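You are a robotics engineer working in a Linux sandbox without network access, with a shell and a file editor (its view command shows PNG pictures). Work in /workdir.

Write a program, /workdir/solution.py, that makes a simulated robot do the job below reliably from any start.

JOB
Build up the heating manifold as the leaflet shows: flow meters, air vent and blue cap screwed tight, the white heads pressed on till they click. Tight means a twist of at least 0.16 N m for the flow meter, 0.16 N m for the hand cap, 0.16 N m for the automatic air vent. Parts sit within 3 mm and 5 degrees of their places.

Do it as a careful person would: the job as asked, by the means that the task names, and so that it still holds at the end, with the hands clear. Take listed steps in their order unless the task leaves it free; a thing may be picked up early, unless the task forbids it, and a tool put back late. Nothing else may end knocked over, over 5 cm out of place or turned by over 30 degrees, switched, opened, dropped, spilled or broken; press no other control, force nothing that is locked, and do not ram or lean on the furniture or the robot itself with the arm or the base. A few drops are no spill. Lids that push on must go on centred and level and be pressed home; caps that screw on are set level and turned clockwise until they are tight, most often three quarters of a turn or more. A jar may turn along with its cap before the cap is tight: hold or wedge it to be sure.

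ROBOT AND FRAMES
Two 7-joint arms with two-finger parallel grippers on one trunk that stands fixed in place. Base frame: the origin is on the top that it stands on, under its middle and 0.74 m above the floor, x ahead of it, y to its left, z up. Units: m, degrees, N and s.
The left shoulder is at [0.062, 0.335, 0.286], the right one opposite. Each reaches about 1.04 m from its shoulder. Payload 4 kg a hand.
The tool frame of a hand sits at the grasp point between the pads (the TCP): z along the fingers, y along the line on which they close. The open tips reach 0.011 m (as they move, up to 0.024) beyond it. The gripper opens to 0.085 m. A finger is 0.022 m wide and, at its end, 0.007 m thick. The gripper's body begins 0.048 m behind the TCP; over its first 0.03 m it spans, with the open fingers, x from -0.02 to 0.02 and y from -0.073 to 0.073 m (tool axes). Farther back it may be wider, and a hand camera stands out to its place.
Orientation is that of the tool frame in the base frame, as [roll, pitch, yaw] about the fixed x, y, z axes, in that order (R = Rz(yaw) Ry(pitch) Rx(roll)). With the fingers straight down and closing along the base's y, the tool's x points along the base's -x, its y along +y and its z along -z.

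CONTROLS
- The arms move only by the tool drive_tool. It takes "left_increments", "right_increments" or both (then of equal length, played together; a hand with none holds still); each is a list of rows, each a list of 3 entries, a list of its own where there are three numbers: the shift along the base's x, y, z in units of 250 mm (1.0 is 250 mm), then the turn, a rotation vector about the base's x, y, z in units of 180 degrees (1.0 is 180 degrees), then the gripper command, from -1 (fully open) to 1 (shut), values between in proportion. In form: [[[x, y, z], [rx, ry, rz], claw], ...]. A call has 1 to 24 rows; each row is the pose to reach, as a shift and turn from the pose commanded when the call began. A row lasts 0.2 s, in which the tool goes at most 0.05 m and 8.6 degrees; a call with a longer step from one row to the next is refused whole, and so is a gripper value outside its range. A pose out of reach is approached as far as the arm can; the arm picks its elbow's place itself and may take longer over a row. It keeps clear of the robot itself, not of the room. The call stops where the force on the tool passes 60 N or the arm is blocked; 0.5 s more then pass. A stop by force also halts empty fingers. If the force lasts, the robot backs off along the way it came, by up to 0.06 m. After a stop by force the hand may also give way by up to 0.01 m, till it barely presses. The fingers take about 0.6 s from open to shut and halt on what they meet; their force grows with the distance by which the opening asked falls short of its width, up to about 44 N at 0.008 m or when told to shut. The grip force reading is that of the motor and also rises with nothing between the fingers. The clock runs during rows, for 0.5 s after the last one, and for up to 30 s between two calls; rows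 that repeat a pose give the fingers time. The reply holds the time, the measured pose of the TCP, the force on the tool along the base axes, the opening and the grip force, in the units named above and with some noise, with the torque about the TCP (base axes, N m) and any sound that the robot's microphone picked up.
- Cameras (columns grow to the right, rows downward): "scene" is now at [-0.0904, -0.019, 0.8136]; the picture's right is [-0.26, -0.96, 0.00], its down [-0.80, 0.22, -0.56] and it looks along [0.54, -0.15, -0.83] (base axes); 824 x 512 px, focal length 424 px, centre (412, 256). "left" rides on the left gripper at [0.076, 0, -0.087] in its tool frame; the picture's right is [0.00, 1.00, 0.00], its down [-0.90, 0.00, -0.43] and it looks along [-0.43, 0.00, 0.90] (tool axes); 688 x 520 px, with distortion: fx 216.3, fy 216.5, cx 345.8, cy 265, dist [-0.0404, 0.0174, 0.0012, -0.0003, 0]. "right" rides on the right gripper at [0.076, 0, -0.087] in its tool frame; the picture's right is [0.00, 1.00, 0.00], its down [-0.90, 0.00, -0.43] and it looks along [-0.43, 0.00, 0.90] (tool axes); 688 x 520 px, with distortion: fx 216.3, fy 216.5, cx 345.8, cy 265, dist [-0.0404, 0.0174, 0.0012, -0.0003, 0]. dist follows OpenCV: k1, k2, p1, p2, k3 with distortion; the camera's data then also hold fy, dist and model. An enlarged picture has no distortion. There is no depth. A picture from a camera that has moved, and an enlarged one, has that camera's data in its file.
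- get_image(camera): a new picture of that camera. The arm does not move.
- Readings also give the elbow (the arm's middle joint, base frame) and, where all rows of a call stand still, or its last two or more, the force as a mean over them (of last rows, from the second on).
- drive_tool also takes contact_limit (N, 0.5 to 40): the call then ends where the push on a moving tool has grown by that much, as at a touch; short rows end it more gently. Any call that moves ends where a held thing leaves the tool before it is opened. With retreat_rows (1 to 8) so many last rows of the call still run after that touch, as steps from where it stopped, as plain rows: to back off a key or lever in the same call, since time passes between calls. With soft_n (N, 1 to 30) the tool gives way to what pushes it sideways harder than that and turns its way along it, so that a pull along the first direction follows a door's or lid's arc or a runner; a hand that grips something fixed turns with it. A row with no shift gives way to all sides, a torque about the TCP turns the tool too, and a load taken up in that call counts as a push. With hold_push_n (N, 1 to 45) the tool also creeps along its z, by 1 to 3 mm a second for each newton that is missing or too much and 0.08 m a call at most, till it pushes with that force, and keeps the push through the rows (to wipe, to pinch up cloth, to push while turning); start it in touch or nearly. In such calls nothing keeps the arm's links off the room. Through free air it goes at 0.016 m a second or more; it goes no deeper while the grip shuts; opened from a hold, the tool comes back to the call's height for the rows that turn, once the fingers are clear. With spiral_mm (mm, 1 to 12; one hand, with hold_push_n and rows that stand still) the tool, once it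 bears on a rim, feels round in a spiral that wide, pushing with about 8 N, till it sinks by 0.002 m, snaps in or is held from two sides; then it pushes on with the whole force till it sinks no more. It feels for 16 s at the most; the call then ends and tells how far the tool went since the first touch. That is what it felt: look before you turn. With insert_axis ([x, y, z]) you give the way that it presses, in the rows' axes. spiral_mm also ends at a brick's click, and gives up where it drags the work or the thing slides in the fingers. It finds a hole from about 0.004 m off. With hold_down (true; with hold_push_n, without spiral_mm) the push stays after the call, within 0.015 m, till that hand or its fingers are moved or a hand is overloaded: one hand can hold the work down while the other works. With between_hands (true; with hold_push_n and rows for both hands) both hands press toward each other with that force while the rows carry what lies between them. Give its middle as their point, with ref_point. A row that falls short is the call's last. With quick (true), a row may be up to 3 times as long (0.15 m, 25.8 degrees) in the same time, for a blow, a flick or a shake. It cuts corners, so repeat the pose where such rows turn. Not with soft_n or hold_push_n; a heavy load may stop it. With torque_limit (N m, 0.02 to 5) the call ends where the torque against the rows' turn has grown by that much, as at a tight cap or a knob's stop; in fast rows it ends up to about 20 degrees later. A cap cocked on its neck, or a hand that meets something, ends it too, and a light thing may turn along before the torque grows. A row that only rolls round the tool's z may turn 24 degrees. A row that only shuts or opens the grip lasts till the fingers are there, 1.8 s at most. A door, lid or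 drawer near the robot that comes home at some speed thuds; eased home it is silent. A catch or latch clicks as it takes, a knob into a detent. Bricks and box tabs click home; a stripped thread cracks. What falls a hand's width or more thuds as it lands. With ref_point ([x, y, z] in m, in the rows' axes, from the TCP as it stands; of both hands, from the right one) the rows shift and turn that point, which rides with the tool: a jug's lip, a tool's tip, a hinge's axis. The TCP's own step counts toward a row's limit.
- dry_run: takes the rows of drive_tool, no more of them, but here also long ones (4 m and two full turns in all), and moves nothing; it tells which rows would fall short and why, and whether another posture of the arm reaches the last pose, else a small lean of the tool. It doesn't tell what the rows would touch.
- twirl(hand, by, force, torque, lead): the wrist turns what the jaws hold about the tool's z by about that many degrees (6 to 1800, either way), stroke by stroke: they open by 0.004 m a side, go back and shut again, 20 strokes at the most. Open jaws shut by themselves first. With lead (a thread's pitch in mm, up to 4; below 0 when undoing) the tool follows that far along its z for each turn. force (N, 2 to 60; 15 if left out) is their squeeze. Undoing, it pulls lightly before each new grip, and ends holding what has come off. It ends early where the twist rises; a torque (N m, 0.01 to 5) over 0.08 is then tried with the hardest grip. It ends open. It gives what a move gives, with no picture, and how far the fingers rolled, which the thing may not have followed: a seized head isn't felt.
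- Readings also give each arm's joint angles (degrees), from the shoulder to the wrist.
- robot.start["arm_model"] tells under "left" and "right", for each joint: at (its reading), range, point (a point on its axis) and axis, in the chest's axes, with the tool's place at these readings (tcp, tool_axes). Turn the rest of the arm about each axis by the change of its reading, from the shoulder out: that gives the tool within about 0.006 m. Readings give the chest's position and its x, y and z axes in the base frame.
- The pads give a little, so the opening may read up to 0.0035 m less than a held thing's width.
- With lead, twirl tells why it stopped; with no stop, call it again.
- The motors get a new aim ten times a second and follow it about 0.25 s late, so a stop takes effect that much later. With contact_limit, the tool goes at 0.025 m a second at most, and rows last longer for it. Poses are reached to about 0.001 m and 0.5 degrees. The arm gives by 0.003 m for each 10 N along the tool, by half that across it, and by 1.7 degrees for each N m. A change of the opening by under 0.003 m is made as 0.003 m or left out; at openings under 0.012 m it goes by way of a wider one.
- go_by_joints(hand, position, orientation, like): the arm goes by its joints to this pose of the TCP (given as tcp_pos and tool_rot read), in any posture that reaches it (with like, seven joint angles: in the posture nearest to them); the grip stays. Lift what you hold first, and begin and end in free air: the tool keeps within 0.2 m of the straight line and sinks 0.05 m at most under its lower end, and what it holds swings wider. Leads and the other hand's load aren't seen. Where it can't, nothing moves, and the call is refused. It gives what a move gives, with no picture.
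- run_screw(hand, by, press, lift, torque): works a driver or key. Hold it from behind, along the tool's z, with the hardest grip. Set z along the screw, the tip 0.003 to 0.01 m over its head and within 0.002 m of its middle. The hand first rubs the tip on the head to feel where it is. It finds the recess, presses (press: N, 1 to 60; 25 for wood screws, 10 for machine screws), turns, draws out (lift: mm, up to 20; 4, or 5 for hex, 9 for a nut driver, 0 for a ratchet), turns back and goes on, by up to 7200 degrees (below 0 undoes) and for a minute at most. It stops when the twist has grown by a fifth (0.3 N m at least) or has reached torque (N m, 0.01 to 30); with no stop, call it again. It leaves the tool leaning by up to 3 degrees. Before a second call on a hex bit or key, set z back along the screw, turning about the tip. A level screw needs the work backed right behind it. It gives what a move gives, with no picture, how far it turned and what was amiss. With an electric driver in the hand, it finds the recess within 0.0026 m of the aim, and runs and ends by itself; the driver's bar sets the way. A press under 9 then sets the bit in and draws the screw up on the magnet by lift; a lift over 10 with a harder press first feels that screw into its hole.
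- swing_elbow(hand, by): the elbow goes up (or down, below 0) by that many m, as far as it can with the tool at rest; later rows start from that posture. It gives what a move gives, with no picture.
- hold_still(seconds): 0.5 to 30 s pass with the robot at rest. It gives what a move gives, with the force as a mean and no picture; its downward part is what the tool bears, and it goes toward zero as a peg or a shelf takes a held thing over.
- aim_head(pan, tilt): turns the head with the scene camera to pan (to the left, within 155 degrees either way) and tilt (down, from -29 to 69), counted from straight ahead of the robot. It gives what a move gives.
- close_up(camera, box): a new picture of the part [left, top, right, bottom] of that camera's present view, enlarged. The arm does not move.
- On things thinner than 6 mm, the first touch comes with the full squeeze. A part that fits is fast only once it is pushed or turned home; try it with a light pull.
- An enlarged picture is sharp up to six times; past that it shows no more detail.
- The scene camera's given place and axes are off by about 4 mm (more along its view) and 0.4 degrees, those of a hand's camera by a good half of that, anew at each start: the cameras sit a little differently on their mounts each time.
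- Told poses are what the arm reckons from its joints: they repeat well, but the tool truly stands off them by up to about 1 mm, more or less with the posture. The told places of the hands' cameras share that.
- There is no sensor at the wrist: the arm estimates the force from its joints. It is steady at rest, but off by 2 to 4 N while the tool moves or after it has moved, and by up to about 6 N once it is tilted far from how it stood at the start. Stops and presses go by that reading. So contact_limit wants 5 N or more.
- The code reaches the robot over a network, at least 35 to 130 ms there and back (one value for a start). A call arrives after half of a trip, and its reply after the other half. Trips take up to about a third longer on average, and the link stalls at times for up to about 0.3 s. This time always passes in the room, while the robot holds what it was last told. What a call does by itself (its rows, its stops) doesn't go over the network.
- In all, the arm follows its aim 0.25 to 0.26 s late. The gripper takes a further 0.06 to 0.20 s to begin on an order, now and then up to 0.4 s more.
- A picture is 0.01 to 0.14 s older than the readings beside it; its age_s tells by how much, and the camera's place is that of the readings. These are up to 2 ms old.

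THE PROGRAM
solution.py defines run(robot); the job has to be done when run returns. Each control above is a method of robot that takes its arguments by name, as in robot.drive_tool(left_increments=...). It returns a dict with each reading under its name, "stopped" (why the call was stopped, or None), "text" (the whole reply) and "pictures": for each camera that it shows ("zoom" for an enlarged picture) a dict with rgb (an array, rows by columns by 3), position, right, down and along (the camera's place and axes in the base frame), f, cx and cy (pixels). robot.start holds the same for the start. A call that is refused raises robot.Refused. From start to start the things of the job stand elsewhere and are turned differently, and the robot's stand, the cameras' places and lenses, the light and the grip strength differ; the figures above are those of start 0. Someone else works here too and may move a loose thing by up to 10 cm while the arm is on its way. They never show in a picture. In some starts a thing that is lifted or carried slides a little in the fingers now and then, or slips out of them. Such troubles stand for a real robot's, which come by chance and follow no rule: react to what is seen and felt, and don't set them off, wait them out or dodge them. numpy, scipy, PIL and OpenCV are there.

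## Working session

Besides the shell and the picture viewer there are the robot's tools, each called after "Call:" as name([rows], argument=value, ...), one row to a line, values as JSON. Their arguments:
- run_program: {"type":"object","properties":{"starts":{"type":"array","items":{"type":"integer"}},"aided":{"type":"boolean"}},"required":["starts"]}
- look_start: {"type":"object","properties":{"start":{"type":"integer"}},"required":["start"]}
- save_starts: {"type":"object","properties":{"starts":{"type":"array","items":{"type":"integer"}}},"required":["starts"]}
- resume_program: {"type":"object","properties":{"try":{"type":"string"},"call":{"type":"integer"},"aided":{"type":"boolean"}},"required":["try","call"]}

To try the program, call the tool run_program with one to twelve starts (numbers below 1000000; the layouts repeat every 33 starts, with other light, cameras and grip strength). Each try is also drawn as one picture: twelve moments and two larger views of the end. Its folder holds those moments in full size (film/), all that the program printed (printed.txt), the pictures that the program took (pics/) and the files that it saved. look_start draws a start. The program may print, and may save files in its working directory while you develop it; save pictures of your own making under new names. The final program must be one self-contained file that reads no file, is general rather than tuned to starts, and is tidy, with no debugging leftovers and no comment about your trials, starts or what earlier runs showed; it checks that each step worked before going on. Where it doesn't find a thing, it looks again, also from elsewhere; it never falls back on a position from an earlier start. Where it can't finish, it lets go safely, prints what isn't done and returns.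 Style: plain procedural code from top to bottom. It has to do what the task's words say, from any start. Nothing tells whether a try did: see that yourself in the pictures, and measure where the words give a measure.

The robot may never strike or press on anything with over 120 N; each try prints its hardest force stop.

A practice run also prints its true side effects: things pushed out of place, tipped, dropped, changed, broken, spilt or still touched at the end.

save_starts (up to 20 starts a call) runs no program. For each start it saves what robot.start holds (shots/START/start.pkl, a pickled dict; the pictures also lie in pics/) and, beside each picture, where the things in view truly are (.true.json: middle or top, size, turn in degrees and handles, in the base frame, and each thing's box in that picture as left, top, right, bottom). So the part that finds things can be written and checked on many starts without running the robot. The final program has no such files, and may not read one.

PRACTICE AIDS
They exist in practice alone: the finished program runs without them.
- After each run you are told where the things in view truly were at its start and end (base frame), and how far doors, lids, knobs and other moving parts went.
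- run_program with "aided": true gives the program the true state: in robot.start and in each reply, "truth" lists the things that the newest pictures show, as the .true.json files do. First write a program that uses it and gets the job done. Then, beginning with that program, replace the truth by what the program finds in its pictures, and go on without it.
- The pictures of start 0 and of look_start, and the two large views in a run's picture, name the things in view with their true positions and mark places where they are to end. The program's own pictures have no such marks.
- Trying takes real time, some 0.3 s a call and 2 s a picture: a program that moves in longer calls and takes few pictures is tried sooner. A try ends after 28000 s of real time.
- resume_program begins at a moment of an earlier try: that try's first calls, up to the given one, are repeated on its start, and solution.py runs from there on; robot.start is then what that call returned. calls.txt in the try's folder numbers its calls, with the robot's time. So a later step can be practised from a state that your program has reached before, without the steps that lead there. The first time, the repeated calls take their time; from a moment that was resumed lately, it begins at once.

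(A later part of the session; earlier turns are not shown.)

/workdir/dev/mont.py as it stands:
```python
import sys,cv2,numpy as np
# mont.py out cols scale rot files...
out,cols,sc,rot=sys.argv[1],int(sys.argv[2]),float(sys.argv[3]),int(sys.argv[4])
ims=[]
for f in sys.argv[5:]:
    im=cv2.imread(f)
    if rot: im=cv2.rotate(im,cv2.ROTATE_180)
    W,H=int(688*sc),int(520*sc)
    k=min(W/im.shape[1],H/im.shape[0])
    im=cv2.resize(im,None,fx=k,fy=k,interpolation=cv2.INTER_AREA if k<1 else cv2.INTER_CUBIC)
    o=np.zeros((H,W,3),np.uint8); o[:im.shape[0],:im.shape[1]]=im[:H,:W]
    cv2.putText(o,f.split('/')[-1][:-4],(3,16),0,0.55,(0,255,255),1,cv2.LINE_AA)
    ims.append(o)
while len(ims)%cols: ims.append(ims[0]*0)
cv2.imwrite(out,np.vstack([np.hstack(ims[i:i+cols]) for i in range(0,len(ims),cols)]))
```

```bash
cd /workdir; cat src/m7_job.py; cat dev/spy.py dev/res.py dev/sum.sh
```

```text
# ---------------------------------------------------------------- looking

HOME = np.array([0.50, -0.30, 0.30])
OVERVIEWS = [((0.54, -0.22, 0), 0.47, 70), ((0.60, -0.27, 0), 0.44, 0), ((0.50, -0.10, 0), 0.52, 40), ((0.55, -0.40, 0), 0.47, 20)]
WIDE, MEDIUM = (60, 0, 628, 426), (172, 32, 516, 290)  # boxes in the hand camera's view


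def go_over(target, height):
    """Takes the camera to about that height over the target, as nearly straight above it as the arm allows."""
    options = [(rise, heading, back) for rise in (0, 0.03, 0.07, 0.12) for heading in range(0, 360, 20) for back in (0, 0.025, 0.05, 0.08)]
    poses = [camera_over(target, height + rise, heading, -back) for rise, heading, back in options]
    places, rots = np.array([p[0] for p in poses]), np.array([p[1] for p in poses])
    swing = Rotation.from_matrix(rots @ tool_pose()[1].T).magnitude()
    cost = np.array(options) @ (25, 0, 50) + 0.3 * swing + posture_cost(places, rots, [])
    cost[clearance(places, rots, moving_spheres(), others()) < 0.015] = np.inf
    if not np.isfinite(cost.min()):
        raise Failed("there is no place to look from")
    travel(places[cost.argmin()], rots[cost.argmin()])


def learn_mount():
    """Views the empty bores from all sides to learn how the camera truly sits. True if the views agree."""
    bores = np.array([port(*bore) for bore in BORES])
    pictures = []
    for heading, height in ((-120, 0.2), (-50, 0.29), (20, 0.16), (90, 0.29), (160, 0.2)):
        place, rot = camera_over(bores.mean(0), height, heading, 0.02)
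        if np.isfinite(posture_cost(place[None], rot[None], [])[0]):
            travel(place, rot)
            pictures.append(snap_points(bores, 0.02))
    fit_mount(pictures)
    return len(pictures) > 2 and fit_mount(pictures) < 0.0005


def get_bearings():
    """Finds the manifold and the bench, and learns the camera's mount and the shade of the wood."""
    for view in OVERVIEWS:
        straight(*camera_over(*view))
        picture = snap(WIDE)
        learn_wood(picture, free_of_hand(picture))
        if find_manifold(picture) and find_bench(picture) and learn_mount() and find_bench(settle_camera(picture)):
            learn_wood(picture, bench_mask(picture))
            return
        S["mount"] = np.zeros(6)
        straighten_arm()
    raise Failed("the manifold is not to be found")


def find_manifold_again():
    for view in OVERVIEWS:
        travel(*camera_over(*view))
        if find_manifold(snap(WIDE)):
            go_over(port("red", 2) / 2 + port("blue", 3) / 2, 0.26)
            picture = snap_points([middle(group[0]) for group in manifold_groups()], 0.03)
            if fit_manifold(read_colours(picture, bench_mask(picture)), [0.002, 0.002, 1.0], 0.06) > 0.35:
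                return
    raise Failed("the manifold is not to be found")


def survey(aside=0.0):
    """Looks over the whole bench for loose parts; aside shifts the places that it looks from."""
    pictures = []
    for x, y in ((-0.5, 0.3), (-0.36, 0.28), (-0.2, 0.28), (-0.07, 0.28), (-0.07, 0.08), (-0.2, 0.08), (-0.36, 0.08), (-0.52, 0.1)):
        go_over(to_base("bench", [x + aside, y + abs(aside), 0]), 0.3)
        pictures.append(snap(MEDIUM))
    fit_bench(pictures)
    renew_parts(pictures)


def look_closely(part):
    """Finds a part and its neighbours anew from above. Returns it, or None if it is no longer near there."""
    go_over(middle(part) * [1, 1, 0], 0.19)
    S["loose"] = [p for p in S["loose"] if p is not part]
    renew_parts([snap_points(middle(part), 0.085)])
    near = [p for p in S["loose"] if p["kind"] == part["kind"] and np.linalg.norm(middle(p) - middle(part)) < 0.03]
    found = min(near, key=lambda p: np.linalg.norm(middle(p) - middle(part)), default=None)
    if found:
        found["moves"] = part.get("moves", 0)
    return found


def still_there(part):
    """Whether a picture from where the hand stands still shows the part in its place."""
    picture = snap_points(middle(part), 0.05)
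    shown = bench_mask(picture)
    view = cut_out(read_colours(picture, shown), shown, middle(part), 0.042)
    if view is None or shown_share(view, part) < 0.4:
        return True

    def shifted(shift):
        return dict(part, base=part["base"] + [shift[0], shift[1], 0])

    shift = climb(lambda shift: score([view], shifted(shift)), np.zeros(2), [0.0016, 0.0016], 0.2)[0]
    return np.linalg.norm(shift) < 0.003 and max(agreement([view], [shifted(shift)])) > 0.35


def measure_port(bar, number, maybe=None):
    """Measures from straight above where a port is now. maybe is a kind of part that may stand on it."""
    for _ in range(3):
        go_over(port(bar, number), 0.17 + (0.02 if bar == "red" else 0))
        before = port(bar, number)
        picture = read_colours(snap_points(before, 0.045))
        if centre_on_port(picture, bar, number, maybe) and np.linalg.norm(port(bar, number) - before) < 0.003:
            return
        find_manifold_again()
    raise Failed("the port is not to be made out")


def manifold_stayed():
    """Whether a picture from where the hand stands shows the manifold where it was measured."""
    known, picture = S["manifold"], snap(WIDE)
    agrees = fit_manifold(read_colours(picture, bench_mask(picture)), [0.002, 0.002, 0], 0.2)
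    moved, S["manifold"] = np.linalg.norm(S["manifold"][0] - known[0]), known
    return agrees > 0.25 and moved < 0.003


# ---------------------------------------------------------------- taking parts

def back_off():
    withdraw(-STAND_OFF * tool_pose()[1][:, 2])


def ease_off():
    """Raises the aim till the tool no longer presses down."""
    for _ in range(4):
        push = S["reply"]["right_ft_force"][2]
        if push > 5:
            straight(S["aim"][0] + 0.0004 * push * Z)


def let_go(gap=0.007):
    ease_off()
    set_opening(opening() + 2 * gap)
    S["held"] = None


def empty_hand():
    """Lowers whatever is between the fingers onto the bench and lets go of it."""
    S["held"] = None
    stand(3)
    if S["width"] == 0 and opening() > 0.004:
        place, rot = tool_pose()
        if place[2] > 0.08:
            withdraw(max(0.0, 0.25 - place[2]) * Z)
            straight(free_spots(place)[0] * [1, 1, 0] + 0.25 * Z)
        place, spheres = tool_pose()[0], hand_spheres(opening() + 0.014)
        straight(place * [1, 1, 0] + (0.003 - np.min(spheres[:, :3] @ rot[2] - spheres[:, 3])) * Z, step=0.005, contact_limit=6)
        let_go()
    if tool_pose()[0][2] < 0.2:
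        back_off()


def pick_up(part, grip, check):
    """Takes a resting part and lifts it a little. False if the check shows that it has been moved in the meantime."""
    place, rot = grip["place"], grip["rot"]
    S["width"] = grip["width"] + 2 * grip["gap"]
    travel(place - STAND_OFF * rot[:, 2], rot)
    if check and not still_there(part):
        return False
    if not straight(place, rot, step=0.005, contact_limit=12):
        raise Failed("the fingers met something on the way to the " + part["kind"])
    set_opening(0)
    if abs(opening() - grip["width"]) > 0.004:
        set_opening(grip["width"] + 2 * grip["gap"])
        raise Failed("the fingers missed the " + part["kind"])
    held = in_tool(part, *tool_pose())
    axis = np.round(held["axis"]) if abs(held["axis"][1]) > 0.5 else unit(held["axis"] * [1, 0, 1])
    centre = middle(held) * [1, 0, 1]  # the pads centre it and set it straight
    S["held"] = dict(make_part(part["kind"], centre - axis * height_of(part["kind"]) / 2, axis),
                     width=grip["width"], set_down_tilt=grip["set_down_tilt"], moves=part.get("moves", 0))
    S["loose"] = [p for p in S["loose"] if p is not part]
    above = clearance(place + np.outer([0.004, 0.015, 0.03, 0.05], Z), [rot] * 4, moving_spheres(), others())
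    if above[1:].min() > min(above[0], 0.004) - 0.001:
        straight(place + 0.025 * Z, step=0.0125)
    else:  # something overhangs it
        straight(place + 0.003 * Z)
        straight(place + 0.003 * Z - STAND_OFF * rot[:, 2], step=0.005, contact_limit=15)
    check_hold()
    return True


def set_down(tilt):
    """Leaves the held part on a free spot of the bench, at that tilt. Returns it as it should rest there."""
    spot = choose_set_down(S["held"], tilt, tool_pose()[0])
    if spot is None:
        raise Failed("there is no room to set the " + S["held"]["kind"] + " down")
    part, place, rot = dict(spot["part"], moves=S["held"]["moves"] + 1), spot["place"], spot["rot"]
    travel(place + 0.025 * Z, rot)
    for _ in range(2):
        if tool_pose()[0][2] > place[2] + 0.002:
            straight(place - 0.004 * Z, rot, step=0.003, contact_limit=6)
            check_hold()
    if tool_pose()[0][2] > place[2] + 0.012:
        withdraw(0.04 * Z)
        raise Failed("something is in the way of setting the " + part["kind"] + " down")
    let_go()
    back_off()
    S["loose"].append(part)
    return part


def choose_part(kind, goal):
    """The loose part of that kind that is easiest to take; the bench is searched if none is known."""
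    for aside in (None, 0.0, 0.04, -0.04):
        if aside is not None:
            survey(aside)
        parts = [part for part in S["loose"] if part["kind"] == kind]
        if len(parts) == 1:
            return parts[0]
        if parts:
            return min(parts, key=lambda p: (choose_grip(p, others(p)) or dict(cost=30))["cost"] + 3 * np.linalg.norm(middle(p) - goal))
    raise Failed("no " + kind + " is to be found")


def fetch(kind, goal):
    """Gets a part of that kind into the hand, held from above along its axis."""
    part, check = None, True
    for _ in range(10):
        if S["held"] and S["held"]["set_down_tilt"] is not None:
            part = set_down(S["held"]["set_down_tilt"])
        if S["held"]:
            return
        part = look_closely(part or choose_part(kind, goal))
        if part:
            grip = choose_grip(part, others(part))
            if grip is None:
                raise Failed("the fingers can't get at the " + kind)
            check = pick_up(part, grip, check)
    raise Failed("the " + kind + " can't be taken upright")


# ---------------------------------------------------------------- fitting parts

SCREWED = ("flow meter", "air vent", "hand cap")
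THREAD_START = 150  # degrees turned before the fingers first let go
TWIST = 0.25  # N m
# Per pushed kind: the push while it is gripped and the one that seats it, in N, and how many mm over the port's rim
# its base must have come before it is let go.
PUSHED = {"seat bush": (30, 45, -1.8), "valve insert": (30, 45, -1.8), "actuator head": (40, 45, -3),
          "lock ring": (15, 15, 36), "thermometer": (12, 12, -6)}


def upright_pose(base, twist):
    """The best tool pose that has the held part standing with its base at that point, with room to turn it by twist."""
    held = S["held"]
    rots = turn(Z, np.arange(0, 360, 10.0)) @ tool_axes(Y, held["axis"]).T
    places = base - rots @ held["base"]
    margin = clearance(places, rots, hand_spheres(held["width"] + 0.012), others())
    swing = Rotation.from_matrix(rots @ tool_pose()[1].T).magnitude()
    cost = posture_cost(places, rots, [0.07 * Z]) + np.maximum(0, 0.012 - margin) / 0.002 + 0.2 * swing
    cost[inverse(places, rots)[0][:, 6] - twist < S["arm"]["range"][6, 0] + 10] = np.inf
    if not np.isfinite(cost.min()):
        raise Failed("the port is out of reach")
    return places[cost.argmin()], rots[cost.argmin()]


def held_base():
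    return in_base(S["held"], *tool_pose())["base"]


def roll(angle, push):
    """Turns the tool clockwise about its own axis while it pushes; returns how far it sank."""
    (place, rot), before = S["aim"], tool_pose()[0][2]
    angles = np.linspace(0, angle, int(abs(angle) / 20) + 2)[1:]
    drive([place] * len(angles), rot @ turn(Z, angles), hold_push_n=push)
    check_hold()
    return before - tool_pose()[0][2]


def start_thread(feel):
    """Turns the held part on its neck under a light push. True if the thread has taken it."""
    if feel:
        roll(-THREAD_START, 6)
        stand(4, hold_push_n=10, spiral_mm=4)
    stand(3, hold_push_n=10)
    return roll(THREAD_START, 10) > 0.0003


def push_in(feel, deep):
    """Pushes the held part on or into its port. True if its base has come down to that height, or it clicked."""
    stand(8, hold_push_n=PUSHED[S["held"]["kind"]][0], **(dict(spiral_mm=4) if feel else {}))
    check_hold()
    return held_base()[2] < deep or "snap" in S["reply"]["text"] or feel and "it sank" in (S["reply"]["stopped"] or "")


def put_on(kind, bar, number):
    """Brings the held part over its port and leaves it there, entered so far that it can't fall off."""
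    clear = 0.022 + (SEAT["flow meter"] * MM + height_of("flow meter") - SEAT[kind] * MM if kind == "lock ring" else -SEAT[kind] * MM)
    for measured_anew in (False, True):
        place, rot = upright_pose(port(bar, number) + SEAT[kind] * MM * Z, THREAD_START * (kind in SCREWED))
        travel(place + clear * Z, rot)
        if measured_anew or manifold_stayed():
            break
        measure_port(bar, number)
    straight(place - 0.002 * Z, rot, step=0.003, contact_limit=7)
    check_hold()
    for feel in (False, True):
        if start_thread(feel) if kind in SCREWED else push_in(feel, port(bar, number)[2] + PUSHED[kind][2] * MM):
            break
    else:
        ease_off()
        withdraw((place[2] + clear - tool_pose()[0][2]) * Z)
        raise Failed("the " + kind + " does not go on")
    if SEAT[kind] * MM + port(bar, number)[2] < held_base()[2] - 0.005 and kind in ("lock ring", "thermometer"):
        straight(np.array([*S["aim"][0][:2], place[2] - 0.002]), step=0.003, contact_limit=10)
    dragged = (held_base() - port(bar, number)) * [1, 1, 0]  # the manifold stands loose and follows the part
    S["manifold"] = (S["manifold"][0] + dragged, S["manifold"][1])
    let_go(0.005)


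def upright_here():
    return downward(np.degrees(np.arctan2(*tool_pose()[1][1::-1, 0])))


def screw_tight(kind, bar, number):
    """Turns the part on that port, between the open fingers, till the twist has risen."""
    tips = max(KINDS[kind]["tips"], 8) * MM  # high enough for the knuckles to clear the next flow meter
    straight(port(bar, number) + (tips - 0.003 + tip_reach(width_of(kind))) * Z, upright_here(), step=0.005, contact_limit=12)
    for _ in range(4):
        reply = note(S["robot"].twirl(hand="right", by=1800, force=15, torque=TWIST, lead=1.5))
        S["width"] = opening()
        if "torque asked" in (reply["stopped"] or ""):
            return
        if opening() < width_of(kind) - 0.005:
            raise Failed("the " + kind + " came off")
    raise Failed("the " + kind + " does not get tight")


def feel_top(kind, bar, number, press):
    """Feels with the finger tips how high a part stands over its seat, and presses it down if so told.

    Returns that height at the first touch and at the end; it is well below 0 where there is no such part.
    """
    straddle = 0.021 if kind == "lock ring" else 0.0
    seat = port(bar, number) + (SEAT[kind] * MM + height_of(kind) + tip_reach(straddle)) * Z
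    over, rot = seat + (0.045 if straddle else 0.025) * Z, upright_here()
    withdraw(max(0.0, over[2] - tool_pose()[0][2]) * Z)
    S["width"] = straddle
    travel(over, rot)
    stand()
    for _ in range(2):
        if tool_pose()[0][2] > seat[2] - 0.004 and S["reply"]["right_ft_force"][2] < 4 and not reached(seat, rot, 0.0015):
            straight(seat - 0.008 * Z, rot, step=0.003, contact_limit=7)
    first = last = tool_pose()[0][2] - seat[2]
    for extra in (0, 0, 0.004) if press and first > -0.003 else ():
        stand(8, hold_push_n=PUSHED[kind][1])
        if extra:
            straight(S["aim"][0] - extra * Z, step=0.002)
        last = tool_pose()[0][2] - seat[2]
        if last < 0.001:
            break
    withdraw((over[2] - tool_pose()[0][2]) * Z)
    return first, last


def stands_on_port(kind, bar, number):
    """Looks and feels whether a part of that kind has come to stand on the port."""
    measure_port(bar, number, kind)
    height = feel_top(kind, bar, number, press=False)[0]
    return height > (0.002 if kind == "seat bush" else -0.0025)  # the bare rim is as high as a seated bush


def do_step(kind, bar, number):
    """Fits one part and makes sure that it sits on its seat."""
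    near_port = False
    for attempt in range(8):
        try:
            if attempt and not S["held"]:
                empty_hand()
            if near_port and not S["held"] and stands_on_port(kind, bar, number):
                if kind in SCREWED:
                    set_opening(width_of(kind) + 0.01)
            else:
                if attempt and not (S["held"] and near_port):
                    survey()
                near_port = False
                measure_port(bar, number)
                fetch(kind, port(bar, number))
                near_port = True
                put_on(kind, bar, number)
            if kind in SCREWED:
                screw_tight(kind, bar, number)
            first, last = feel_top(kind, bar, number, press=kind in PUSHED)
            if abs(last) > 0.002 or kind == "seat bush" and first < 0.002:
                raise Failed("the " + kind + " is not on its seat")
            S["done"].append((kind, bar, number))
            return
        except (Failed, S["robot"].Refused) as trouble:
            print("%s on %s port %d: %s" % (kind, bar, number, trouble))
    raise Failed("it did not work in several tries")


def run(robot):
    S.update(robot=robot, held=None, width=0.0, loose=[], done=[], mount=np.zeros(6), manifold=None, home=HOME)
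    S["lens"] = {key: robot.start["pictures"]["right"][key] for key in ("f", "cx", "cy")}
    note(robot.start)
    learn_arm(robot.start)
    try:
        park_left_arm()
        straighten_arm()
        get_bearings()
        survey()
        for step in STEPS:
            do_step(*step)
    except (Failed, robot.Refused) as trouble:
        print("Stopped:", trouble)
        empty_hand()
    straighten_arm()
    for step in STEPS[len(S["done"]):]:
        print("Not done: %s on %s port %d" % step)


# ---- development only: logging against the truth
import time as _time, pickle as _pickle, traceback as _tb, sys as _sys
np.set_printoptions(precision=1, suppress=True, linewidth=200)
_NAME={'automatic air vent':'air vent','dial thermometer':'thermometer'}
_L=open('log.txt','w'); _SN=open('snaps.pkl','wb')
def log(*a): print('%6.1f'%S['reply']['time'],*a,file=_L,flush=True)
def _truth(kind,P):
    c=[t for t in S.get('truth',[]) if _NAME.get(t['name'],t['name'])==kind]
    t=min(c,key=lambda t:np.linalg.norm(np.array(t['centre'])-P)) if c else None
    return t if t and np.linalg.norm(np.array(t['centre'])-P)<0.05 else None
def _err(part):
    t=_truth(part['kind'],middle(part))
    return '-' if t is None else 'truth-est %s tilt %d/%.0f'%((np.array(t['centre'])-middle(part))*1e3,t['tilt'],angle_between(part['axis'],Z))
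def _state(): return {k:v for k,v in S.items() if k not in('robot','reply')}
class _Robot:
    def __init__(s,r): s.r=r; s.start=r.start; s.Refused=r.Refused; s.n=0
    def __getattr__(s,name):
        def call(**kw):
            try: rep=getattr(s.r,name)(**kw)
            except s.r.Refused as e: s.n+=1; log('REFUSED',name,e); raise
            s.n+=1
            if name=='close_up':
                S['truth']=rep.get('truth',[]); S['npic']=S.get('npic',0)+1
                _pickle.dump(dict(n=S['npic'],S={k:v for k,v in _state().items() if k!='arm'},tool=tool_pose(),opening=opening(),by=[f.name for f in _tb.extract_stack()[-8:] if f.name!='g']),_SN); _SN.flush()
            else:
                extra=[l for l in rep['text'].split('\n') if not l.startswith(('time','left','right_','chest','head p','right joints','stopped','truth'))]
                opt={k:v for k,v in kw.items() if 'increments' not in k and k!='hand'}
                st=rep['stopped']
                if st and 'as much as was asked' in st: st='touch'
                if (st and (st!='touch' or 'V' in _FLAGS)) or extra or ('V' in _FLAGS and opt): log('   #%d'%s.n,name[:5],' '.join('%s=%s'%(k[:7],v) for k,v in opt.items()) if name!='go_by_joints' else '',(np.array(rep['right_tcp_pos'])*1e3),'F',rep['right_ft_force'],'w',rep['right_opening'],(st or '')[:90],extra or '')
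            return rep
        return call
_FLAGS='V'
def _wrap(name,after=None,before=None):
    f=globals()[name]
    def g(*a,**k):
        if before: before(*a,**k)
        r=f(*a,**k)
        if after: after(r,*a,**k)
        return r
    globals()[name]=g
def _desc(p): return '%s@%s t%.0f'%(p['kind'].split()[-1],(from_base('bench',middle(p))*1e3).round()[:2],angle_between(p['axis'],Z))
_wrap('look_closely',lambda r,p: log('look',_desc(p),'->',r and (_desc(r)+' q%.2f s%.2f '%(r['quality'],r['sharp'])+_err(r)),'pic',S['npic']))
_wrap('survey',lambda r,*a: log('survey',len(S['loose']),'of',17-len(S['done']),'; '.join(_desc(p) for p in S['loose'])))
_wrap('pick_up',lambda r,p,g,c: log('picked',r,'w',opening()),lambda p,g,c: log('grip then',g['set_down_tilt'],'w %.0f cost %.1f margin %.1f gap %.0f lean %.0f'%(g['width']*1e3,g['cost'],g['margin']*1e3,g['gap']*1e3,angle_between(g['rot'][:,2],-Z)),'call',S['robot'].n))
_wrap('manifold_stayed',lambda r: log('over port',r,'in hand',_err(in_base(S['held'],*tool_pose())),'pic',S['npic']))
_wrap('feel_top',lambda r,*a,**k: log('felt',a,np.array(r)*1e3))
_wrap('roll',lambda r,*a: log('rolled',a,'sank %.2f'%(r*1e3),'base-port',(held_base()-port(*_STEP[1:]))*1e3))
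_wrap('push_in',lambda r,*a: log('pushed in',a[0],r,'base-port',(held_base()-port(*_STEP[1:]))*1e3))
_wrap('set_down',lambda r,*a: log('set',_desc(r)))
_wrap('straighten_arm',None,lambda: log('straighten',S['reply']['right_joint angles']))
_wrap('find_manifold_again',lambda r: log('manifold again',S['manifold']))
_wrap('get_bearings',lambda r: log('mount',S['mount'].round(2).tolist(),'manifold',S['manifold'][0]*1e3,round(S['manifold'][1],2),'bench',S['bench'][0]*1e3,round(S['bench'][1],2)))
def _mp(r,bar,n,*a):
    t=_truth('heating manifold',S['manifold'][0]+[0.006,0,0.053])
    log('port',bar,n,'origin',S['manifold'][0]*1e3,t and 'truth-est %s'%((np.array(t['centre'])-to_base('manifold',[0.006,0,0.053]))*1e3))
_wrap('measure_port',_mp)
def _save(*step):
    global _STEP; _STEP=step
    log('==',step,'call',S['robot'].n)
    _pickle.dump(_state(),open('state_%02d.pkl'%len(S['done']),'wb'))
_wrap('do_step',None,_save)
_init=Failed.__init__
def _finit(self,*a): _init(self,*a); log('FAILED',*a,'call',S['robot'].n,'pic',S.get('npic'))
Failed.__init__=_finit
_run=run
def run(robot):
    S['reply']=robot.start
    _run(_Robot(robot)); log('end',len(S['done']),'cpu %.0f'%_time.process_time())

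def resume(robot,run,k):
    S.update(_pickle.load(open('/workdir/runs/%s/state_%02d.pkl'%(run,k),'rb')))
    S.update(robot=_Robot(robot),reply=robot.start,npic=0)
    note(robot.start if 'right_tcp_pos' in robot.start else robot.hold_still(seconds=0.5))
    S.setdefault('lens',dict(f=216.3,cx=345.8,cy=265))
def go_on(last=17):
    try:
        for step in STEPS[len(S['done']):last]: do_step(*step)
    except Failed as e: print('Stopped',e); empty_hand()
    straighten_arm(); log('end',len(S['done']))
#!/bin/bash
# sum.sh runprefix
for d in /workdir/runs/$1_start*; do echo "## $(basename $d): $(tail -1 $d/log.txt)"; grep -E "FAILED|straighten|manifold again|picked False|-> None" $d/log.txt | sed 1d | cut -c1-${2:-130} | head -${3:-14}; grep -E "Stopped|Error|Traceback" $d/printed.txt | cut -c1-200; done
```

```bash
cd /workdir; cat src/m5_parts.py
```

```text
# ---------------------------------------------------------------- colours

# Lightness, redness and yellowness (differences of log RGB) relative to the bench's wood, and their spreads.
SHADES = [
    (WOOD, (0.0, 0.0, 0.0), (0.2, 0.025, 0.025)),
    (WOOD, (-0.45, 0.05, 0.01), (0.28, 0.06, 0.04)),
    (WHITE, (0.22, -0.13, -0.11), (0.22, 0.035, 0.03)),
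    (GREY, (-0.25, -0.10, -0.09), (0.2, 0.04, 0.035)),
    (BLACK, (-0.92, -0.07, -0.1), (0.25, 0.05, 0.05)),
    (BRASS, (-0.4, 0.11, 0.48), (0.35, 0.09, 0.11)),
    (BRASS, (0.1, 0.0, 0.25), (0.35, 0.06, 0.09)),
    (RED, (-0.65, 0.75, -0.03), (0.3, 0.2, 0.06)),
    (BLUE, (-0.5, -0.5, -0.62), (0.35, 0.13, 0.13)),
]
# How well a colour that is seen (columns) agrees with the one that is expected (rows).
# The last column weighs how much lighter the pixel is than its surroundings.
AGREEMENT = np.array([
    [0, 0, 0, 0, 0, 0, 0, 0],
    [-0.6, 1, 0.8, -0.3, -0.6, -0.3, -1, 0.8],
    [-0.5, 0.8, 1, 0.3, -0.6, -0.6, -1, -1.5],
    [-0.6, -1, 0.2, 0.6, -0.8, -0.8, -0.8, -2],
    [-0.7, 0, -0.2, -0.2, 1, -0.6, -1, 0],
    [-0.6, -0.3, -0.3, -0.3, -0.6, 1, -1, 0],
    [-0.8, -0.6, -0.4, -0.2, -1, -1, 1, 0],
    [0.3, 0.6, 0.8, 0.8, -0.6, -0.6, 0.8, -2.5],
], np.float32)


def shades_of(picture):
    red, green, blue = cv2.split(np.log(cv2.GaussianBlur(picture["rgb"].astype(np.float32), (0, 0), 0.8) + 10))
    return cv2.merge([(red + green + blue) / 3, red - green, green - blue])


def learn_wood(picture, mask):
    """Takes the usual shade of the marked pixels for that of the bench's wood."""
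    S["wood"] = np.median(shades_of(picture)[mask], 0)


def read_colours(picture, wood=None):
    """Adds to the picture how likely each colour is at each pixel. wood marks pixels that are mostly bare wood."""
    shades = shades_of(picture)
    samples = np.zeros((0, 3)) if wood is None else shades[wood][::7]
    samples = samples[np.abs(samples - S["wood"])[:, 1:].max(1) < 0.06]
    shades -= np.median(samples, 0) if len(samples) > 300 else S["wood"]
    chances = np.zeros((HOLLOW,) + shades.shape[:2], np.float32)
    for colour, mean, spread in SHADES:
        square = sum(((shades[..., i] - mean[i]) / spread[i]) ** 2 for i in range(3))
        chances[colour] += 1 / (float(np.prod(spread)) * (1 + square / 7) ** 5)
    picture["chances"], picture["shades"] = chances / chances.sum(0), shades
    return picture


def sharp_edges(shades, scale):
    """Edges that are sharper than a shadow's, as complex numbers: strength up to 1, twice the normal's angle."""
    def slopes(blur):
        smooth = cv2.GaussianBlur(shades * np.float32([1, 2.5, 2.5]), (0, 0), blur)
        gx, gy = cv2.Sobel(smooth, -1, 1, 0) / 8, cv2.Sobel(smooth, -1, 0, 1) / 8
        return np.sum((gx + 1j * gy) ** 2, -1), np.sqrt(np.sum(gx ** 2 + gy ** 2, -1))

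    blur = max(0.5, 0.25 * scale)
    (direction, fine), (_, coarse) = slopes(blur), slopes(3 * blur + 1)
    step = np.maximum(fine - coarse, 0) * (2.5 * blur + 2)
    return direction / (np.abs(direction) + 1e-9) * step / (step + 0.08)


# ---------------------------------------------------------------- drawing what is expected

CIRCLE = np.array([(np.cos(t), np.sin(t)) for t in np.radians(np.arange(0, 360, 15))])


def outline(pixels):
    return cv2.convexHull(np.round(np.clip(pixels, -30000, 30000) * 16).astype(np.int32))


def fill(canvas, pixels, value):
    cv2.fillConvexPoly(canvas, outline(pixels), value, shift=4)


def fill_hull(canvas, picture, points, value):
    points = points[(points - picture["place"]) @ picture["axes"][:, 2] > 0.02]
    if len(points):
        fill(canvas, project(picture, points), value)


def draw_part(canvas, picture, part):
    """Paints the colours that a part should show in that picture."""
    stack = KINDS[part["kind"]]["stack"]
    sizes = np.array(stack)[:, :3] * MM
    circle = CIRCLE @ across_axis(part["axis"])
    centres = part["base"] + sizes[:, :2, None, None] * part["axis"]
    pixels = project(picture, centres + sizes[:, 2, None, None, None] * circle)
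    eye = (picture["place"] - part["base"]) @ part["axis"]
    below = [i for i in range(len(stack)) if sizes[i, 1] <= eye]
    above = [i for i in range(len(stack)) if sizes[i, 0] >= eye]
    level = [i for i in range(len(stack)) if sizes[i, 0] < eye < sizes[i, 1]]
    for i in below + above[::-1] + level:
        fill(canvas, pixels[i].reshape(-1, 2), stack[i][3])
    if "hole" in KINDS[part["kind"]]:
        ends = project(picture, centres[0] + KINDS[part["kind"]]["hole"] * MM * circle).astype(np.float32)
        area, through = cv2.intersectConvexConvex(cv2.convexHull(ends[0]), cv2.convexHull(ends[1]))
        if area > 1:
            fill(canvas, through, WOOD)


def box_points(frame, box, margin=0):
    x0, x1, y0, y1, z0, z1 = np.array(box) + margin * np.array([-1, 1, -1, 1, 0, 1])
    return to_base(frame, np.array(grid(np.linspace(x0, x1, 7), np.linspace(y0, y1, 7), [z0, z1], 0))[:, :3] * MM)


def hand_mask(picture):
    """Marks the pixels that the fingers hide."""
    canvas = np.zeros(picture["rgb"].shape[:2], np.uint8)
    spheres, (place, rot) = hand_spheres(picture["opening"]), picture["tool"]
    for side in (1, -1):
        own = spheres[(spheres[:, 1] * side >= 0) & (spheres[:, 3] < 0.01)]
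        for piece in (own[own[:, 2] > -0.035], own[own[:, 3] > 0]):
            points = piece[:, None, :3] + (piece[:, None, 3:] + 0.0015) * np.array([X, -X, Y, -Y, Z, -Z])
            fill_hull(canvas, picture, place + points.reshape(-1, 3) @ rot.T, 1)
    return canvas > 0


def bench_mask(picture):
    """Marks the pixels that show the open bench, where loose parts can be told from the rest."""
    canvas = np.zeros(picture["rgb"].shape[:2], np.uint8)
    fill_hull(canvas, picture, box_points("bench", (-BENCH_LENGTH / MM, 0, 0, 480, 0, 0), -2), 1)
    near, far, foot, top = LEAFLET
    leaflet = np.array([(x, *edge) for x in (near, far) for edge in np.linspace(foot, top, 7)]) * MM
    hole = np.reshape(BENCH_BOXES[1], (3, 2)).mean(1)[:2]
    shapes = [box_points("bench", box, 2) for box in BENCH_BOXES[2:] + [(*np.repeat(hole, 2) + [-5, 5, -5, 5], 16, 16)]]
    shapes += [box_points("manifold", box, 3) for box in MANIFOLD_BOXES[1:]] + [to_base("bench", leaflet)]
    collar = 0.016 * CIRCLE @ [X, Y]
    shapes += [np.vstack([port(bar, n) + collar, port(bar, n) + collar - 0.022 * Z]) for bar in BAR_Y for n in (1, 2, 3, 4)]
    for part in fitted_parts() + ([in_base(S["held"], *picture["tool"])] if S["held"] else []):
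        shapes.append(middle(part) + 1.15 * (part_points(part) - middle(part)))
    for points in shapes:
        fill_hull(canvas, picture, points, 0)
    return (canvas > 0) & ~hand_mask(picture)


def cut_out(picture, shown, centre, radius):
    """The piece of a picture around a point, ready for scoring; None if hardly anything is shown there."""
    depth = (centre - picture["place"]) @ picture["axes"][:, 2]
    if depth < 0.04:
        return None
    scale = float(picture["f"] / depth * MM)
    aside = np.linalg.norm(centre - picture["place"]) / depth
    pixel, half = project(picture, centre), radius / MM * scale * aside
    (left, top), (right, bottom) = np.clip([pixel - half, pixel + half], 0, shown.shape[::-1]).astype(int)
    shown = shown[top:bottom, left:right]
    if shown.sum() < 60 * scale ** 2:
        return None
    shades = picture["shades"][top:bottom, left:right]
    lighter = np.clip(shades[..., 0] - cv2.GaussianBlur(shades[..., 0], (0, 0), 4 * scale), -0.3, 0.3)
    seen = np.concatenate([picture["chances"][:, top:bottom, left:right], lighter[None]]) * shown
    return dict(place=picture["place"], axes=picture["axes"], f=picture["f"], centre=picture["centre"] - (left, top),
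                shown=shown, inner=cv2.erode(np.uint8(shown), np.ones((3, 3)), borderValue=0) > 0, scale=scale,
                rewards=np.tensordot(AGREEMENT, seen, 1) / scale ** 2, edges=sharp_edges(shades, scale),
                index=np.arange(shown.size).reshape(shown.shape))


def drawn(view, parts):
    canvas = np.zeros(view["shown"].shape, np.uint8)
    for part in parts:
        draw_part(canvas, view, part)
    return canvas


def evidence(view, parts):
    """In mm2, the area that agrees with those parts less that which does not, and all the area of them that is shown.
    In mm, the length of their outline that lies on sharp edges, and all the length that is shown."""
    canvas = drawn(view, parts)
    sharp = length = 0.0
    for contour in cv2.findContours(canvas, cv2.RETR_LIST, cv2.CHAIN_APPROX_NONE)[0]:
        x, y = contour[:, 0].T
        around = np.arange(len(x))
        tangent = (x + 1j * y).take(around + 3, mode="wrap") - (x + 1j * y).take(around - 3, mode="wrap")
        counted = view["inner"][y, x]
        sharp -= np.sum((view["edges"][y, x] * np.exp(-2j * np.angle(tangent))).real[counted])
        length += counted.sum()
    agreeing = view["rewards"].take(canvas * np.intp(canvas.size) + view["index"]).sum()
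    area = np.count_nonzero(canvas * view["shown"]) / view["scale"] ** 2
    return np.array([agreeing, area, sharp / view["scale"], length / view["scale"]])


def score(views, *parts):
    return sum(evidence(view, parts) @ (1, 0, 6, -2) for view in views)


def agreement(views, parts):
    """How well the colours agree with those parts, and how sharp their outline is: 1 at best."""
    agreeing, area, sharp, length = sum(evidence(view, parts) for view in views)
    return agreeing / max(area, 1), sharp / max(length, 1)


def shown_share(view, part):
    """The share of a part that the view shows."""
    canvas = np.zeros(view["shown"].shape, np.uint8)
    pixels = project(view, part_points(part))
    fill(canvas, pixels, 1)
    return np.count_nonzero(canvas * view["shown"]) / (cv2.contourArea(outline(pixels)) / 256)


def climb(rate, start, steps, finest=0.125):
    """Hill climbing along each entry in turn, with shrinking steps. Returns the best entries and their rate."""
    best, top, size = np.array(start, float), rate(np.array(start, float)), 1.0
    while size >= finest:
        before = top
        for step in np.diag(steps)[np.array(steps) != 0] * size:
            for tried in (best + step, best - step):
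                value = rate(tried)
                if value > top:
                    best, top = tried, value
                    break
        size /= 2 if top == before else 1
    return best, top


# ---------------------------------------------------------------- finding the loose parts

BLOB_KINDS = {(BLACK,): ["seat bush"], (BRASS,): ["flow meter", "air vent", "valve insert"], (RED,): ["lock ring"],
              (BLUE,): ["hand cap"], (WHITE, GREY): ["actuator head", "thermometer"]}


def blobs(picture, colours, shown, height, least):
    """The middles, at that height, of the patches of those colours that cover at least so many mm2."""
    mask = ((picture["chances"][list(colours)].sum(0) > 0.4) & shown).astype(np.uint8)
    if BLACK in colours:  # unlike a shadow, a black part is darker than what lies around it
        size = int(0.026 * picture["f"] / (picture["place"][2] - height))
        mask &= cv2.morphologyEx(picture["shades"][..., 0], cv2.MORPH_BLACKHAT, np.ones((size, size), np.uint8)) > 0.3
    _, _, stats, middles = cv2.connectedComponentsWithStats(cv2.morphologyEx(mask, cv2.MORPH_OPEN, np.ones((2, 2))))
    points = unproject(picture, middles[1:], height)
    scale = picture["f"] / ((points - picture["place"]) @ picture["axes"][:, 2]) * MM
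    return points[stats[1:, cv2.CC_STAT_AREA] > least * scale ** 2]


def guesses_at(picture, seed, kinds):
    """For each of the kinds and each way of resting, the part that fits the picture best near the seed."""
    view = cut_out(picture, picture["bench"], seed, 0.062)
    if view is None:
        return []
    shrink = min(1.0, 0.9 / view["scale"])
    reach = int(24 * view["scale"] * shrink)
    rewards = [cv2.resize(r, None, fx=shrink, fy=shrink, interpolation=cv2.INTER_AREA) / shrink ** 2 for r in view["rewards"]]
    small = dict(view, f=view["f"] * shrink, centre=(view["centre"] + 0.5) * shrink - 0.5, shown=rewards[0])
    rewards = [np.pad(r, reach) for r in rewards]
    guesses = []
    for kind in kinds:
        for tilt in KINDS[kind]["rests"]:
            found = []
            for heading in np.arange(0, 360, 15.0) if tilt % 180 else [0.0]:
                part = resting(kind, seed, tilt, heading, floor_height(seed))
                canvas = drawn(small, [part])
                table = sum((cv2.matchTemplate(rewards[c], np.float32(canvas == c), cv2.TM_CCORR) for c in np.unique(canvas)[1:]),
                            np.zeros((2 * reach + 1,) * 2, np.float32))
                _, value, _, peak = cv2.minMaxLoc(table)
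                place = unproject(small, project(small, middle(part)) + peak - reach, middle(part)[2])
                found.append(dict(kind=kind, tilt=tilt, pose=np.r_[place[:2], heading], score=value))
            guesses.append(max(found, key=lambda g: g["score"]))
            opposite = [g for g in found if abs((g["pose"][2] - guesses[-1]["pose"][2]) % 360 - 180) < 20]
            guesses += [max(opposite, key=lambda g: g["score"])] if opposite else []
    best = max(g["score"] for g in guesses)
    return [g for g in guesses if g["score"] > max(0.75 * best, 40)]


def fit_guess(pictures, guess):
    """The part of that guess, fitted to the pictures, with its score and the share of it that agrees."""
    kind, tilt, floor = guess["kind"], guess["tilt"], floor_height(guess["pose"])

    def posed(pose):
        return resting(kind, pose, tilt, pose[2], floor)

    views = [cut_out(picture, picture["bench"], middle(posed(guess["pose"])), 0.042) for picture in pictures]
    views = [view for view in views if view is not None]
    if not any(shown_share(view, posed(guess["pose"])) > 0.55 for view in views):
        return None
    pose, value = climb(lambda pose: score(views, posed(pose)), guess["pose"], [0.0016, 0.0016, 6 if tilt % 180 else 0], 0.06)
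    colours, sharp = agreement(views, [posed(pose)])
    usual = 1.0 if tilt in KINDS[kind]["rests"][:2] else 0.93
    return dict(posed(pose), score=value * usual, quality=colours, sharp=sharp) if colours > 0.3 and sharp > 0.33 else None


def overlap(a, b):
    """Whether two parts would have to reach well into each other."""
    if np.linalg.norm(middle(a) - middle(b)) > 0.06:
        return False
    for one, other in ((a, b), (b, a)):
        core = middle(one) + 0.7 * (np.vstack([part_points(one), middle(one)]) - middle(one))
        if any(cylinder_distance(core, other["base"], other["axis"], low * MM, high * MM, radius * MM).min() < 0
               for low, high, radius, _ in KINDS[other["kind"]]["stack"]):
            return True
    return False


def is_shown(picture, part):
    view = cut_out(picture, picture["bench"], middle(part), 0.042)
    return view is not None and shown_share(view, part) > 0.7


def renew_parts(pictures):
    """Finds the loose parts in the pictures; they replace those that were known where the pictures show the bench."""
    guesses = []
    for picture in pictures:
        picture["bench"] = bench_mask(picture)
        read_colours(picture, picture["bench"])
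        for colours, kinds in BLOB_KINDS.items():
            for seed in blobs(picture, colours, picture["bench"], 0.015, 250 if WHITE in colours else 60):
                guesses += guesses_at(picture, seed, kinds)
    distinct = []
    for g in sorted(guesses, key=lambda g: -g["score"]):
        if not any((g["kind"], g["tilt"]) == (d["kind"], d["tilt"]) and np.linalg.norm(g["pose"][:2] - d["pose"][:2]) < 0.006
                   and abs((g["pose"][2] - d["pose"][2] + 180) % 360 - 180) < 35 for d in distinct):
            distinct.append(g)
    found = [part for part in (fit_guess(pictures, g) for g in distinct) if part]
    parts = [part for part in S["loose"] if not any(is_shown(picture, part) for picture in pictures)]
    for part in sorted(found, key=lambda p: -p["score"]):
        if not any(overlap(part, other) for other in parts):
            parts.append(part)
    S["loose"] = parts
```

```bash
cd /workdir; cat src/m6_find.py; cat dev/rp.py dev/pic.sh
```

```text
# ---------------------------------------------------------------- the manifold, the camera's mount and the bench

BORES = [(bar, number) for bar in BAR_Y for number in (1, 2, 3)]
BORE_RADIUS, BORE_EDGE_DEPTH = 0.00865, 0.002


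def bore_edge(picture, centre):
    """Pixels on the edge of the dark bore that is expected near that point, or None."""
    red = cv2.GaussianBlur(picture["rgb"][..., 0].astype(np.float32), (0, 0), 1.0)
    t = np.radians(np.arange(0, 360, 10))[:, None]
    outward = np.cos(t) * X + np.sin(t) * Y
    shifts = np.array([(x, y, 0) for x in range(-9, 10) for y in range(-9, 10)]) * MM
    inner, outer = (sample(red, project(picture, centre + shifts[:, None] + r * outward)) for r in (0.0068, 0.0105))
    centre = centre + shifts[np.argmax(np.mean(np.log(outer + 10) - np.log(inner + 10), 1))]
    radii = np.arange(6.5, 10.6, 0.05) * MM
    pixels = project(picture, centre + radii[:, None] * outward[:, None])
    if pixels.min() < 1 or (pixels > np.array(red.shape[::-1]) - 2).any():
        return None
    profile = sample(red, pixels)
    if np.median(profile[:, -1]) < 1.8 * np.median(profile[:, 0]):
        return None
    return pixels[np.arange(len(t)), np.gradient(profile, axis=1).argmax(1)]


def fit_mount(pictures):
    """Fits the camera's mount and the manifold's pose to the bores in the pictures. Returns the misfit."""
    origin, yaw = S["manifold"]
    edges = [(picture, bore, bore_edge(picture, port(*bore) - BORE_EDGE_DEPTH * Z)) for picture in pictures for bore in BORES]
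    edges = [edge for edge in edges if edge[2] is not None]
    if len(edges) < 15:
        return np.inf

    def misfit(x):
        S["mount"], S["manifold"] = x[:6], (origin + [x[6] * MM, x[7] * MM, 0], yaw + x[8])
        for picture in pictures:
            settle_camera(picture)
        errors = []
        for picture, bore, pixels in edges:
            centre = port(*bore) - BORE_EDGE_DEPTH * Z
            errors.append((np.linalg.norm(unproject(picture, pixels, centre[2]) - centre, axis=1) - BORE_RADIUS) / MM - x[9])
        return np.concatenate(errors + [x[3:6] * 0.8] * 4)  # the mount is turned by a fraction of a degree at most

    fit = least_squares(misfit, np.r_[S["mount"], 0, 0, 0, 0], loss="soft_l1", f_scale=0.15)
    return np.median(np.abs(misfit(fit.x))) * MM


def port_parts(bar, number):
    """A port and what has been fitted on it, from the bottom up."""
    own = make_part("small port" if (bar, number) == ("blue", 4) else "port", port(bar, number))
    return [own] + [part for part in fitted_parts() if np.linalg.norm((part["base"] - own["base"])[:2]) < 0.01]


def handle(bar):
    return make_part(bar + " handle", to_base("manifold", [-0.099, BAR_Y[bar], PORT_TOP[bar] - 0.008]), to_base("manifold", Y) - S["manifold"][0])


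def manifold_groups():
    return [[handle(bar)] for bar in BAR_Y] + [port_parts(bar, number) for bar in BAR_Y for number in (1, 2, 3, 4)]


def free_of_hand(picture):
    """Marks the pixels that neither the fingers nor the part in them hide."""
    canvas = np.uint8(hand_mask(picture))
    if S["held"]:
        part = in_base(S["held"], *picture["tool"])
        fill_hull(canvas, picture, middle(part) + 1.3 * (part_points(part) - middle(part)), 1)
    return canvas == 0


def fit_manifold(picture, steps, finest):
    """Shifts and turns the manifold till its handles and ports fit the picture. Returns their median agreement."""
    shown, (origin, yaw) = free_of_hand(picture), S["manifold"]
    views = [cut_out(picture, shown, middle(group[-1]), 0.04) for group in manifold_groups()]

    def rate(change):
        S["manifold"] = (origin + [change[0], change[1], 0], yaw + change[2])
        return sum(score([view], *group) for view, group in zip(views, manifold_groups()) if view)

    rate(climb(rate, np.zeros(3), steps, finest)[0])
    shares = [np.mean(agreement([view], group)) for view, group in zip(views, manifold_groups())
              if view and shown_share(view, group[-1]) > 0.5]
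    return np.median(shares) if len(shares) > 2 else 0.0


def find_manifold(picture):
    """Tries each pair of a red and a blue patch as the valve handles. True if the manifold was found."""
    shown = free_of_hand(picture)
    read_colours(picture, shown)
    known, best = S["manifold"], (0.35, None)
    for red in blobs(picture, (RED,), shown, PORT_TOP["red"] - 0.005, 200):
        for blue in blobs(picture, (BLUE,), shown, PORT_TOP["blue"] - 0.005, 200):
            x, y, _ = red - blue
            if abs(np.hypot(x, y) - (BAR_Y["red"] - BAR_Y["blue"])) < 0.012:
                yaw = np.degrees(np.arctan2(-x, y))
                S["manifold"] = ((red + blue) / 2 * [1, 1, 0] + turn(Z, yaw) @ X * 0.099, yaw)
                best = max(best, (fit_manifold(picture, [0.003, 0.003, 1.5], 0.2), S["manifold"]), key=lambda b: b[0])
    S["manifold"] = best[1] or known
    return best[1] is not None


def centre_on_port(picture, bar, number, maybe=None):
    """Shifts the manifold till that port, with what is on it, fits a picture from straight above. True if it does.

    maybe is a kind of part that may stand on it as well.
    """
    origin, yaw = S["manifold"]
    view = cut_out(picture, free_of_hand(picture), port(bar, number), 0.034)

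    def shifted(change, extra):
        S["manifold"] = (origin + [change[0], change[1], 0], yaw)
        return port_parts(bar, number) + [make_part(kind, port(bar, number) + max(SEAT[kind], -3) * MM * Z) for kind in extra]

    fits = [(*climb(lambda change: score([view], *shifted(change, extra)), np.zeros(2), [0.0016, 0.0016], 0.06), extra)
            for extra in ([], [maybe])[:1 + bool(maybe)]]
    change, _, extra = max(fits, key=lambda fit: fit[1])
    return agreement([view], shifted(change, extra))[1] > 0.35


# Straight edges in the bench's frame, in mm.
BENCH_EDGES = [
    ((-643, 0, 0), (-643, 450, 0)), ((0, 0, 0), (0, 450, 0)),  # front and back
    ((-643, 0, 0), (0, 0, 0)), ((-536, 361, 75), (-118, 361, 75)),  # right side, foot of the leaflet
    ((-97.5, 119, 18), (-97.5, 169, 18)), ((-47.5, 119, 18), (-47.5, 169, 18)),  # the block
    ((-97.5, 119, 18), (-47.5, 119, 18)), ((-97.5, 169, 18), (-47.5, 169, 18)),
]


def edge_support(picture, edges, origins, yaw):
    """For each origin of the bench, how many points of those edges lie on sharp edges of the picture."""
    total = np.zeros(len(origins))
    for ends in edges:
        points = np.linspace(*ends, 12 + int(np.linalg.norm(np.subtract(*ends)) / 15)) * MM
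        pixels = project(picture, origins[:, None] + points @ turn(Z, yaw).T)
        tangent = np.gradient(pixels @ [1, 1j], axis=1)
        total -= np.sum((sample(picture["edges"], pixels) * np.exp(-2j * np.angle(tangent))).real, 1)
    return total


def fit_bench(pictures):
    """Shifts and turns the bench till its edges fit the pictures. Returns their support."""
    origin, yaw = S["bench"]
    for picture in pictures:
        read_edges(picture)
    change, support = climb(lambda c: sum(edge_support(p, BENCH_EDGES, origin + [[c[0], c[1], 0]], yaw + c[2])[0] for p in pictures),
                            np.zeros(3), [0.003, 0.003, 0.4], 0.1)
    S["bench"] = (origin + [change[0], change[1], 0], yaw + change[2])
    return support


def read_edges(picture):
    edges = sharp_edges(shades_of(picture), 1.0) * ~hand_mask(picture)
    picture["edges"] = np.pad(gaussian_filter(edges, 0.8)[1:-1, 1:-1], 1)


def find_bench(picture):
    """Looks for the bench's edges around the manifold. True if they were found."""
    read_edges(picture)
    found = []
    for yaw in S["manifold"][1] + np.arange(-20, 20, 0.5):
        x, y = turn(Z, yaw)[:, :2].T
        origins = S["manifold"][0] - 0.26 * y + np.arange(0.18, 0.48, 0.0015)[:, None] * x
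        origins = origins[edge_support(picture, BENCH_EDGES[:2], origins, yaw).argmax()] + np.arange(-0.04, 0.15, 0.0015)[:, None] * y
        support = edge_support(picture, BENCH_EDGES, origins, yaw)
        found.append((support.max(), origins[support.argmax()], yaw))
    S["bench"] = max(found, key=lambda f: f[0])[1:]
    return fit_bench([picture]) > 50
# replay helpers: load a run's picture (ordinal n) with the state at step k
import pickle,sys,time,glob,json,os,re
for m in sorted(glob.glob('/workdir/src/m[1-9]*.py')): exec(open(m).read())
np.set_printoptions(precision=2,suppress=True,linewidth=200)
def files(run): return sorted(glob.glob(f'/workdir/runs/{run}/pics/*_zoom.png'),key=lambda f:int(os.path.basename(f).split('_')[0]))
def state(run,k):
    S.clear(); S.update(pickle.load(open(f'/workdir/runs/{run}/state_{k:02d}.pkl','rb')))
def pic(run,n,w=0.03):
    f=files(run)[n-1]; j=json.load(open(f[:-4]+'.json'))
    axes=np.array([j['right'],j['down'],j['along']]).T; rot=axes@CAMERA_AXES.T
    return settle_camera(dict(rgb=cv2.imread(f)[...,::-1].copy(),told_place=np.array(j['position']),told_axes=axes,f=j['f'],centre=np.array([j['cx'],j['cy']]),tool=(np.array(j['position'])-rot@CAMERA_PLACE,rot),opening=w))
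PAL=np.array([(90,130,170),(255,255,255),(128,128,128),(0,0,0),(0,200,255),(0,0,255),(255,0,0)],np.float32)
def cmap(p): return np.uint8(np.tensordot(p['chances'],PAL,(0,0)))
def tile(ims,cols):
    H=max(i.shape[0] for i in ims);W=max(i.shape[1] for i in ims)
    ims=[cv2.copyMakeBorder(np.ascontiguousarray(i),0,H-i.shape[0]+2,0,W-i.shape[1]+2,0) for i in ims]
    while len(ims)%cols: ims.append(ims[0]*0)
    return np.vstack([np.hstack(ims[i:i+cols]) for i in range(0,len(ims),cols)])
#!/bin/bash
# pic.sh run cols scale n n n ... -> /tmp/m.png (n = ordinal of zoom picture as logged)
r=$1; c=$2; s=$3; shift 3; f=""
for n in "$@"; do f="$f $(ls -v /workdir/runs/$r/pics/*_zoom.png | sed -n ${n}p)"; done
python3 /workdir/dev/mont.py /tmp/m.png $c $s 0 $f
```

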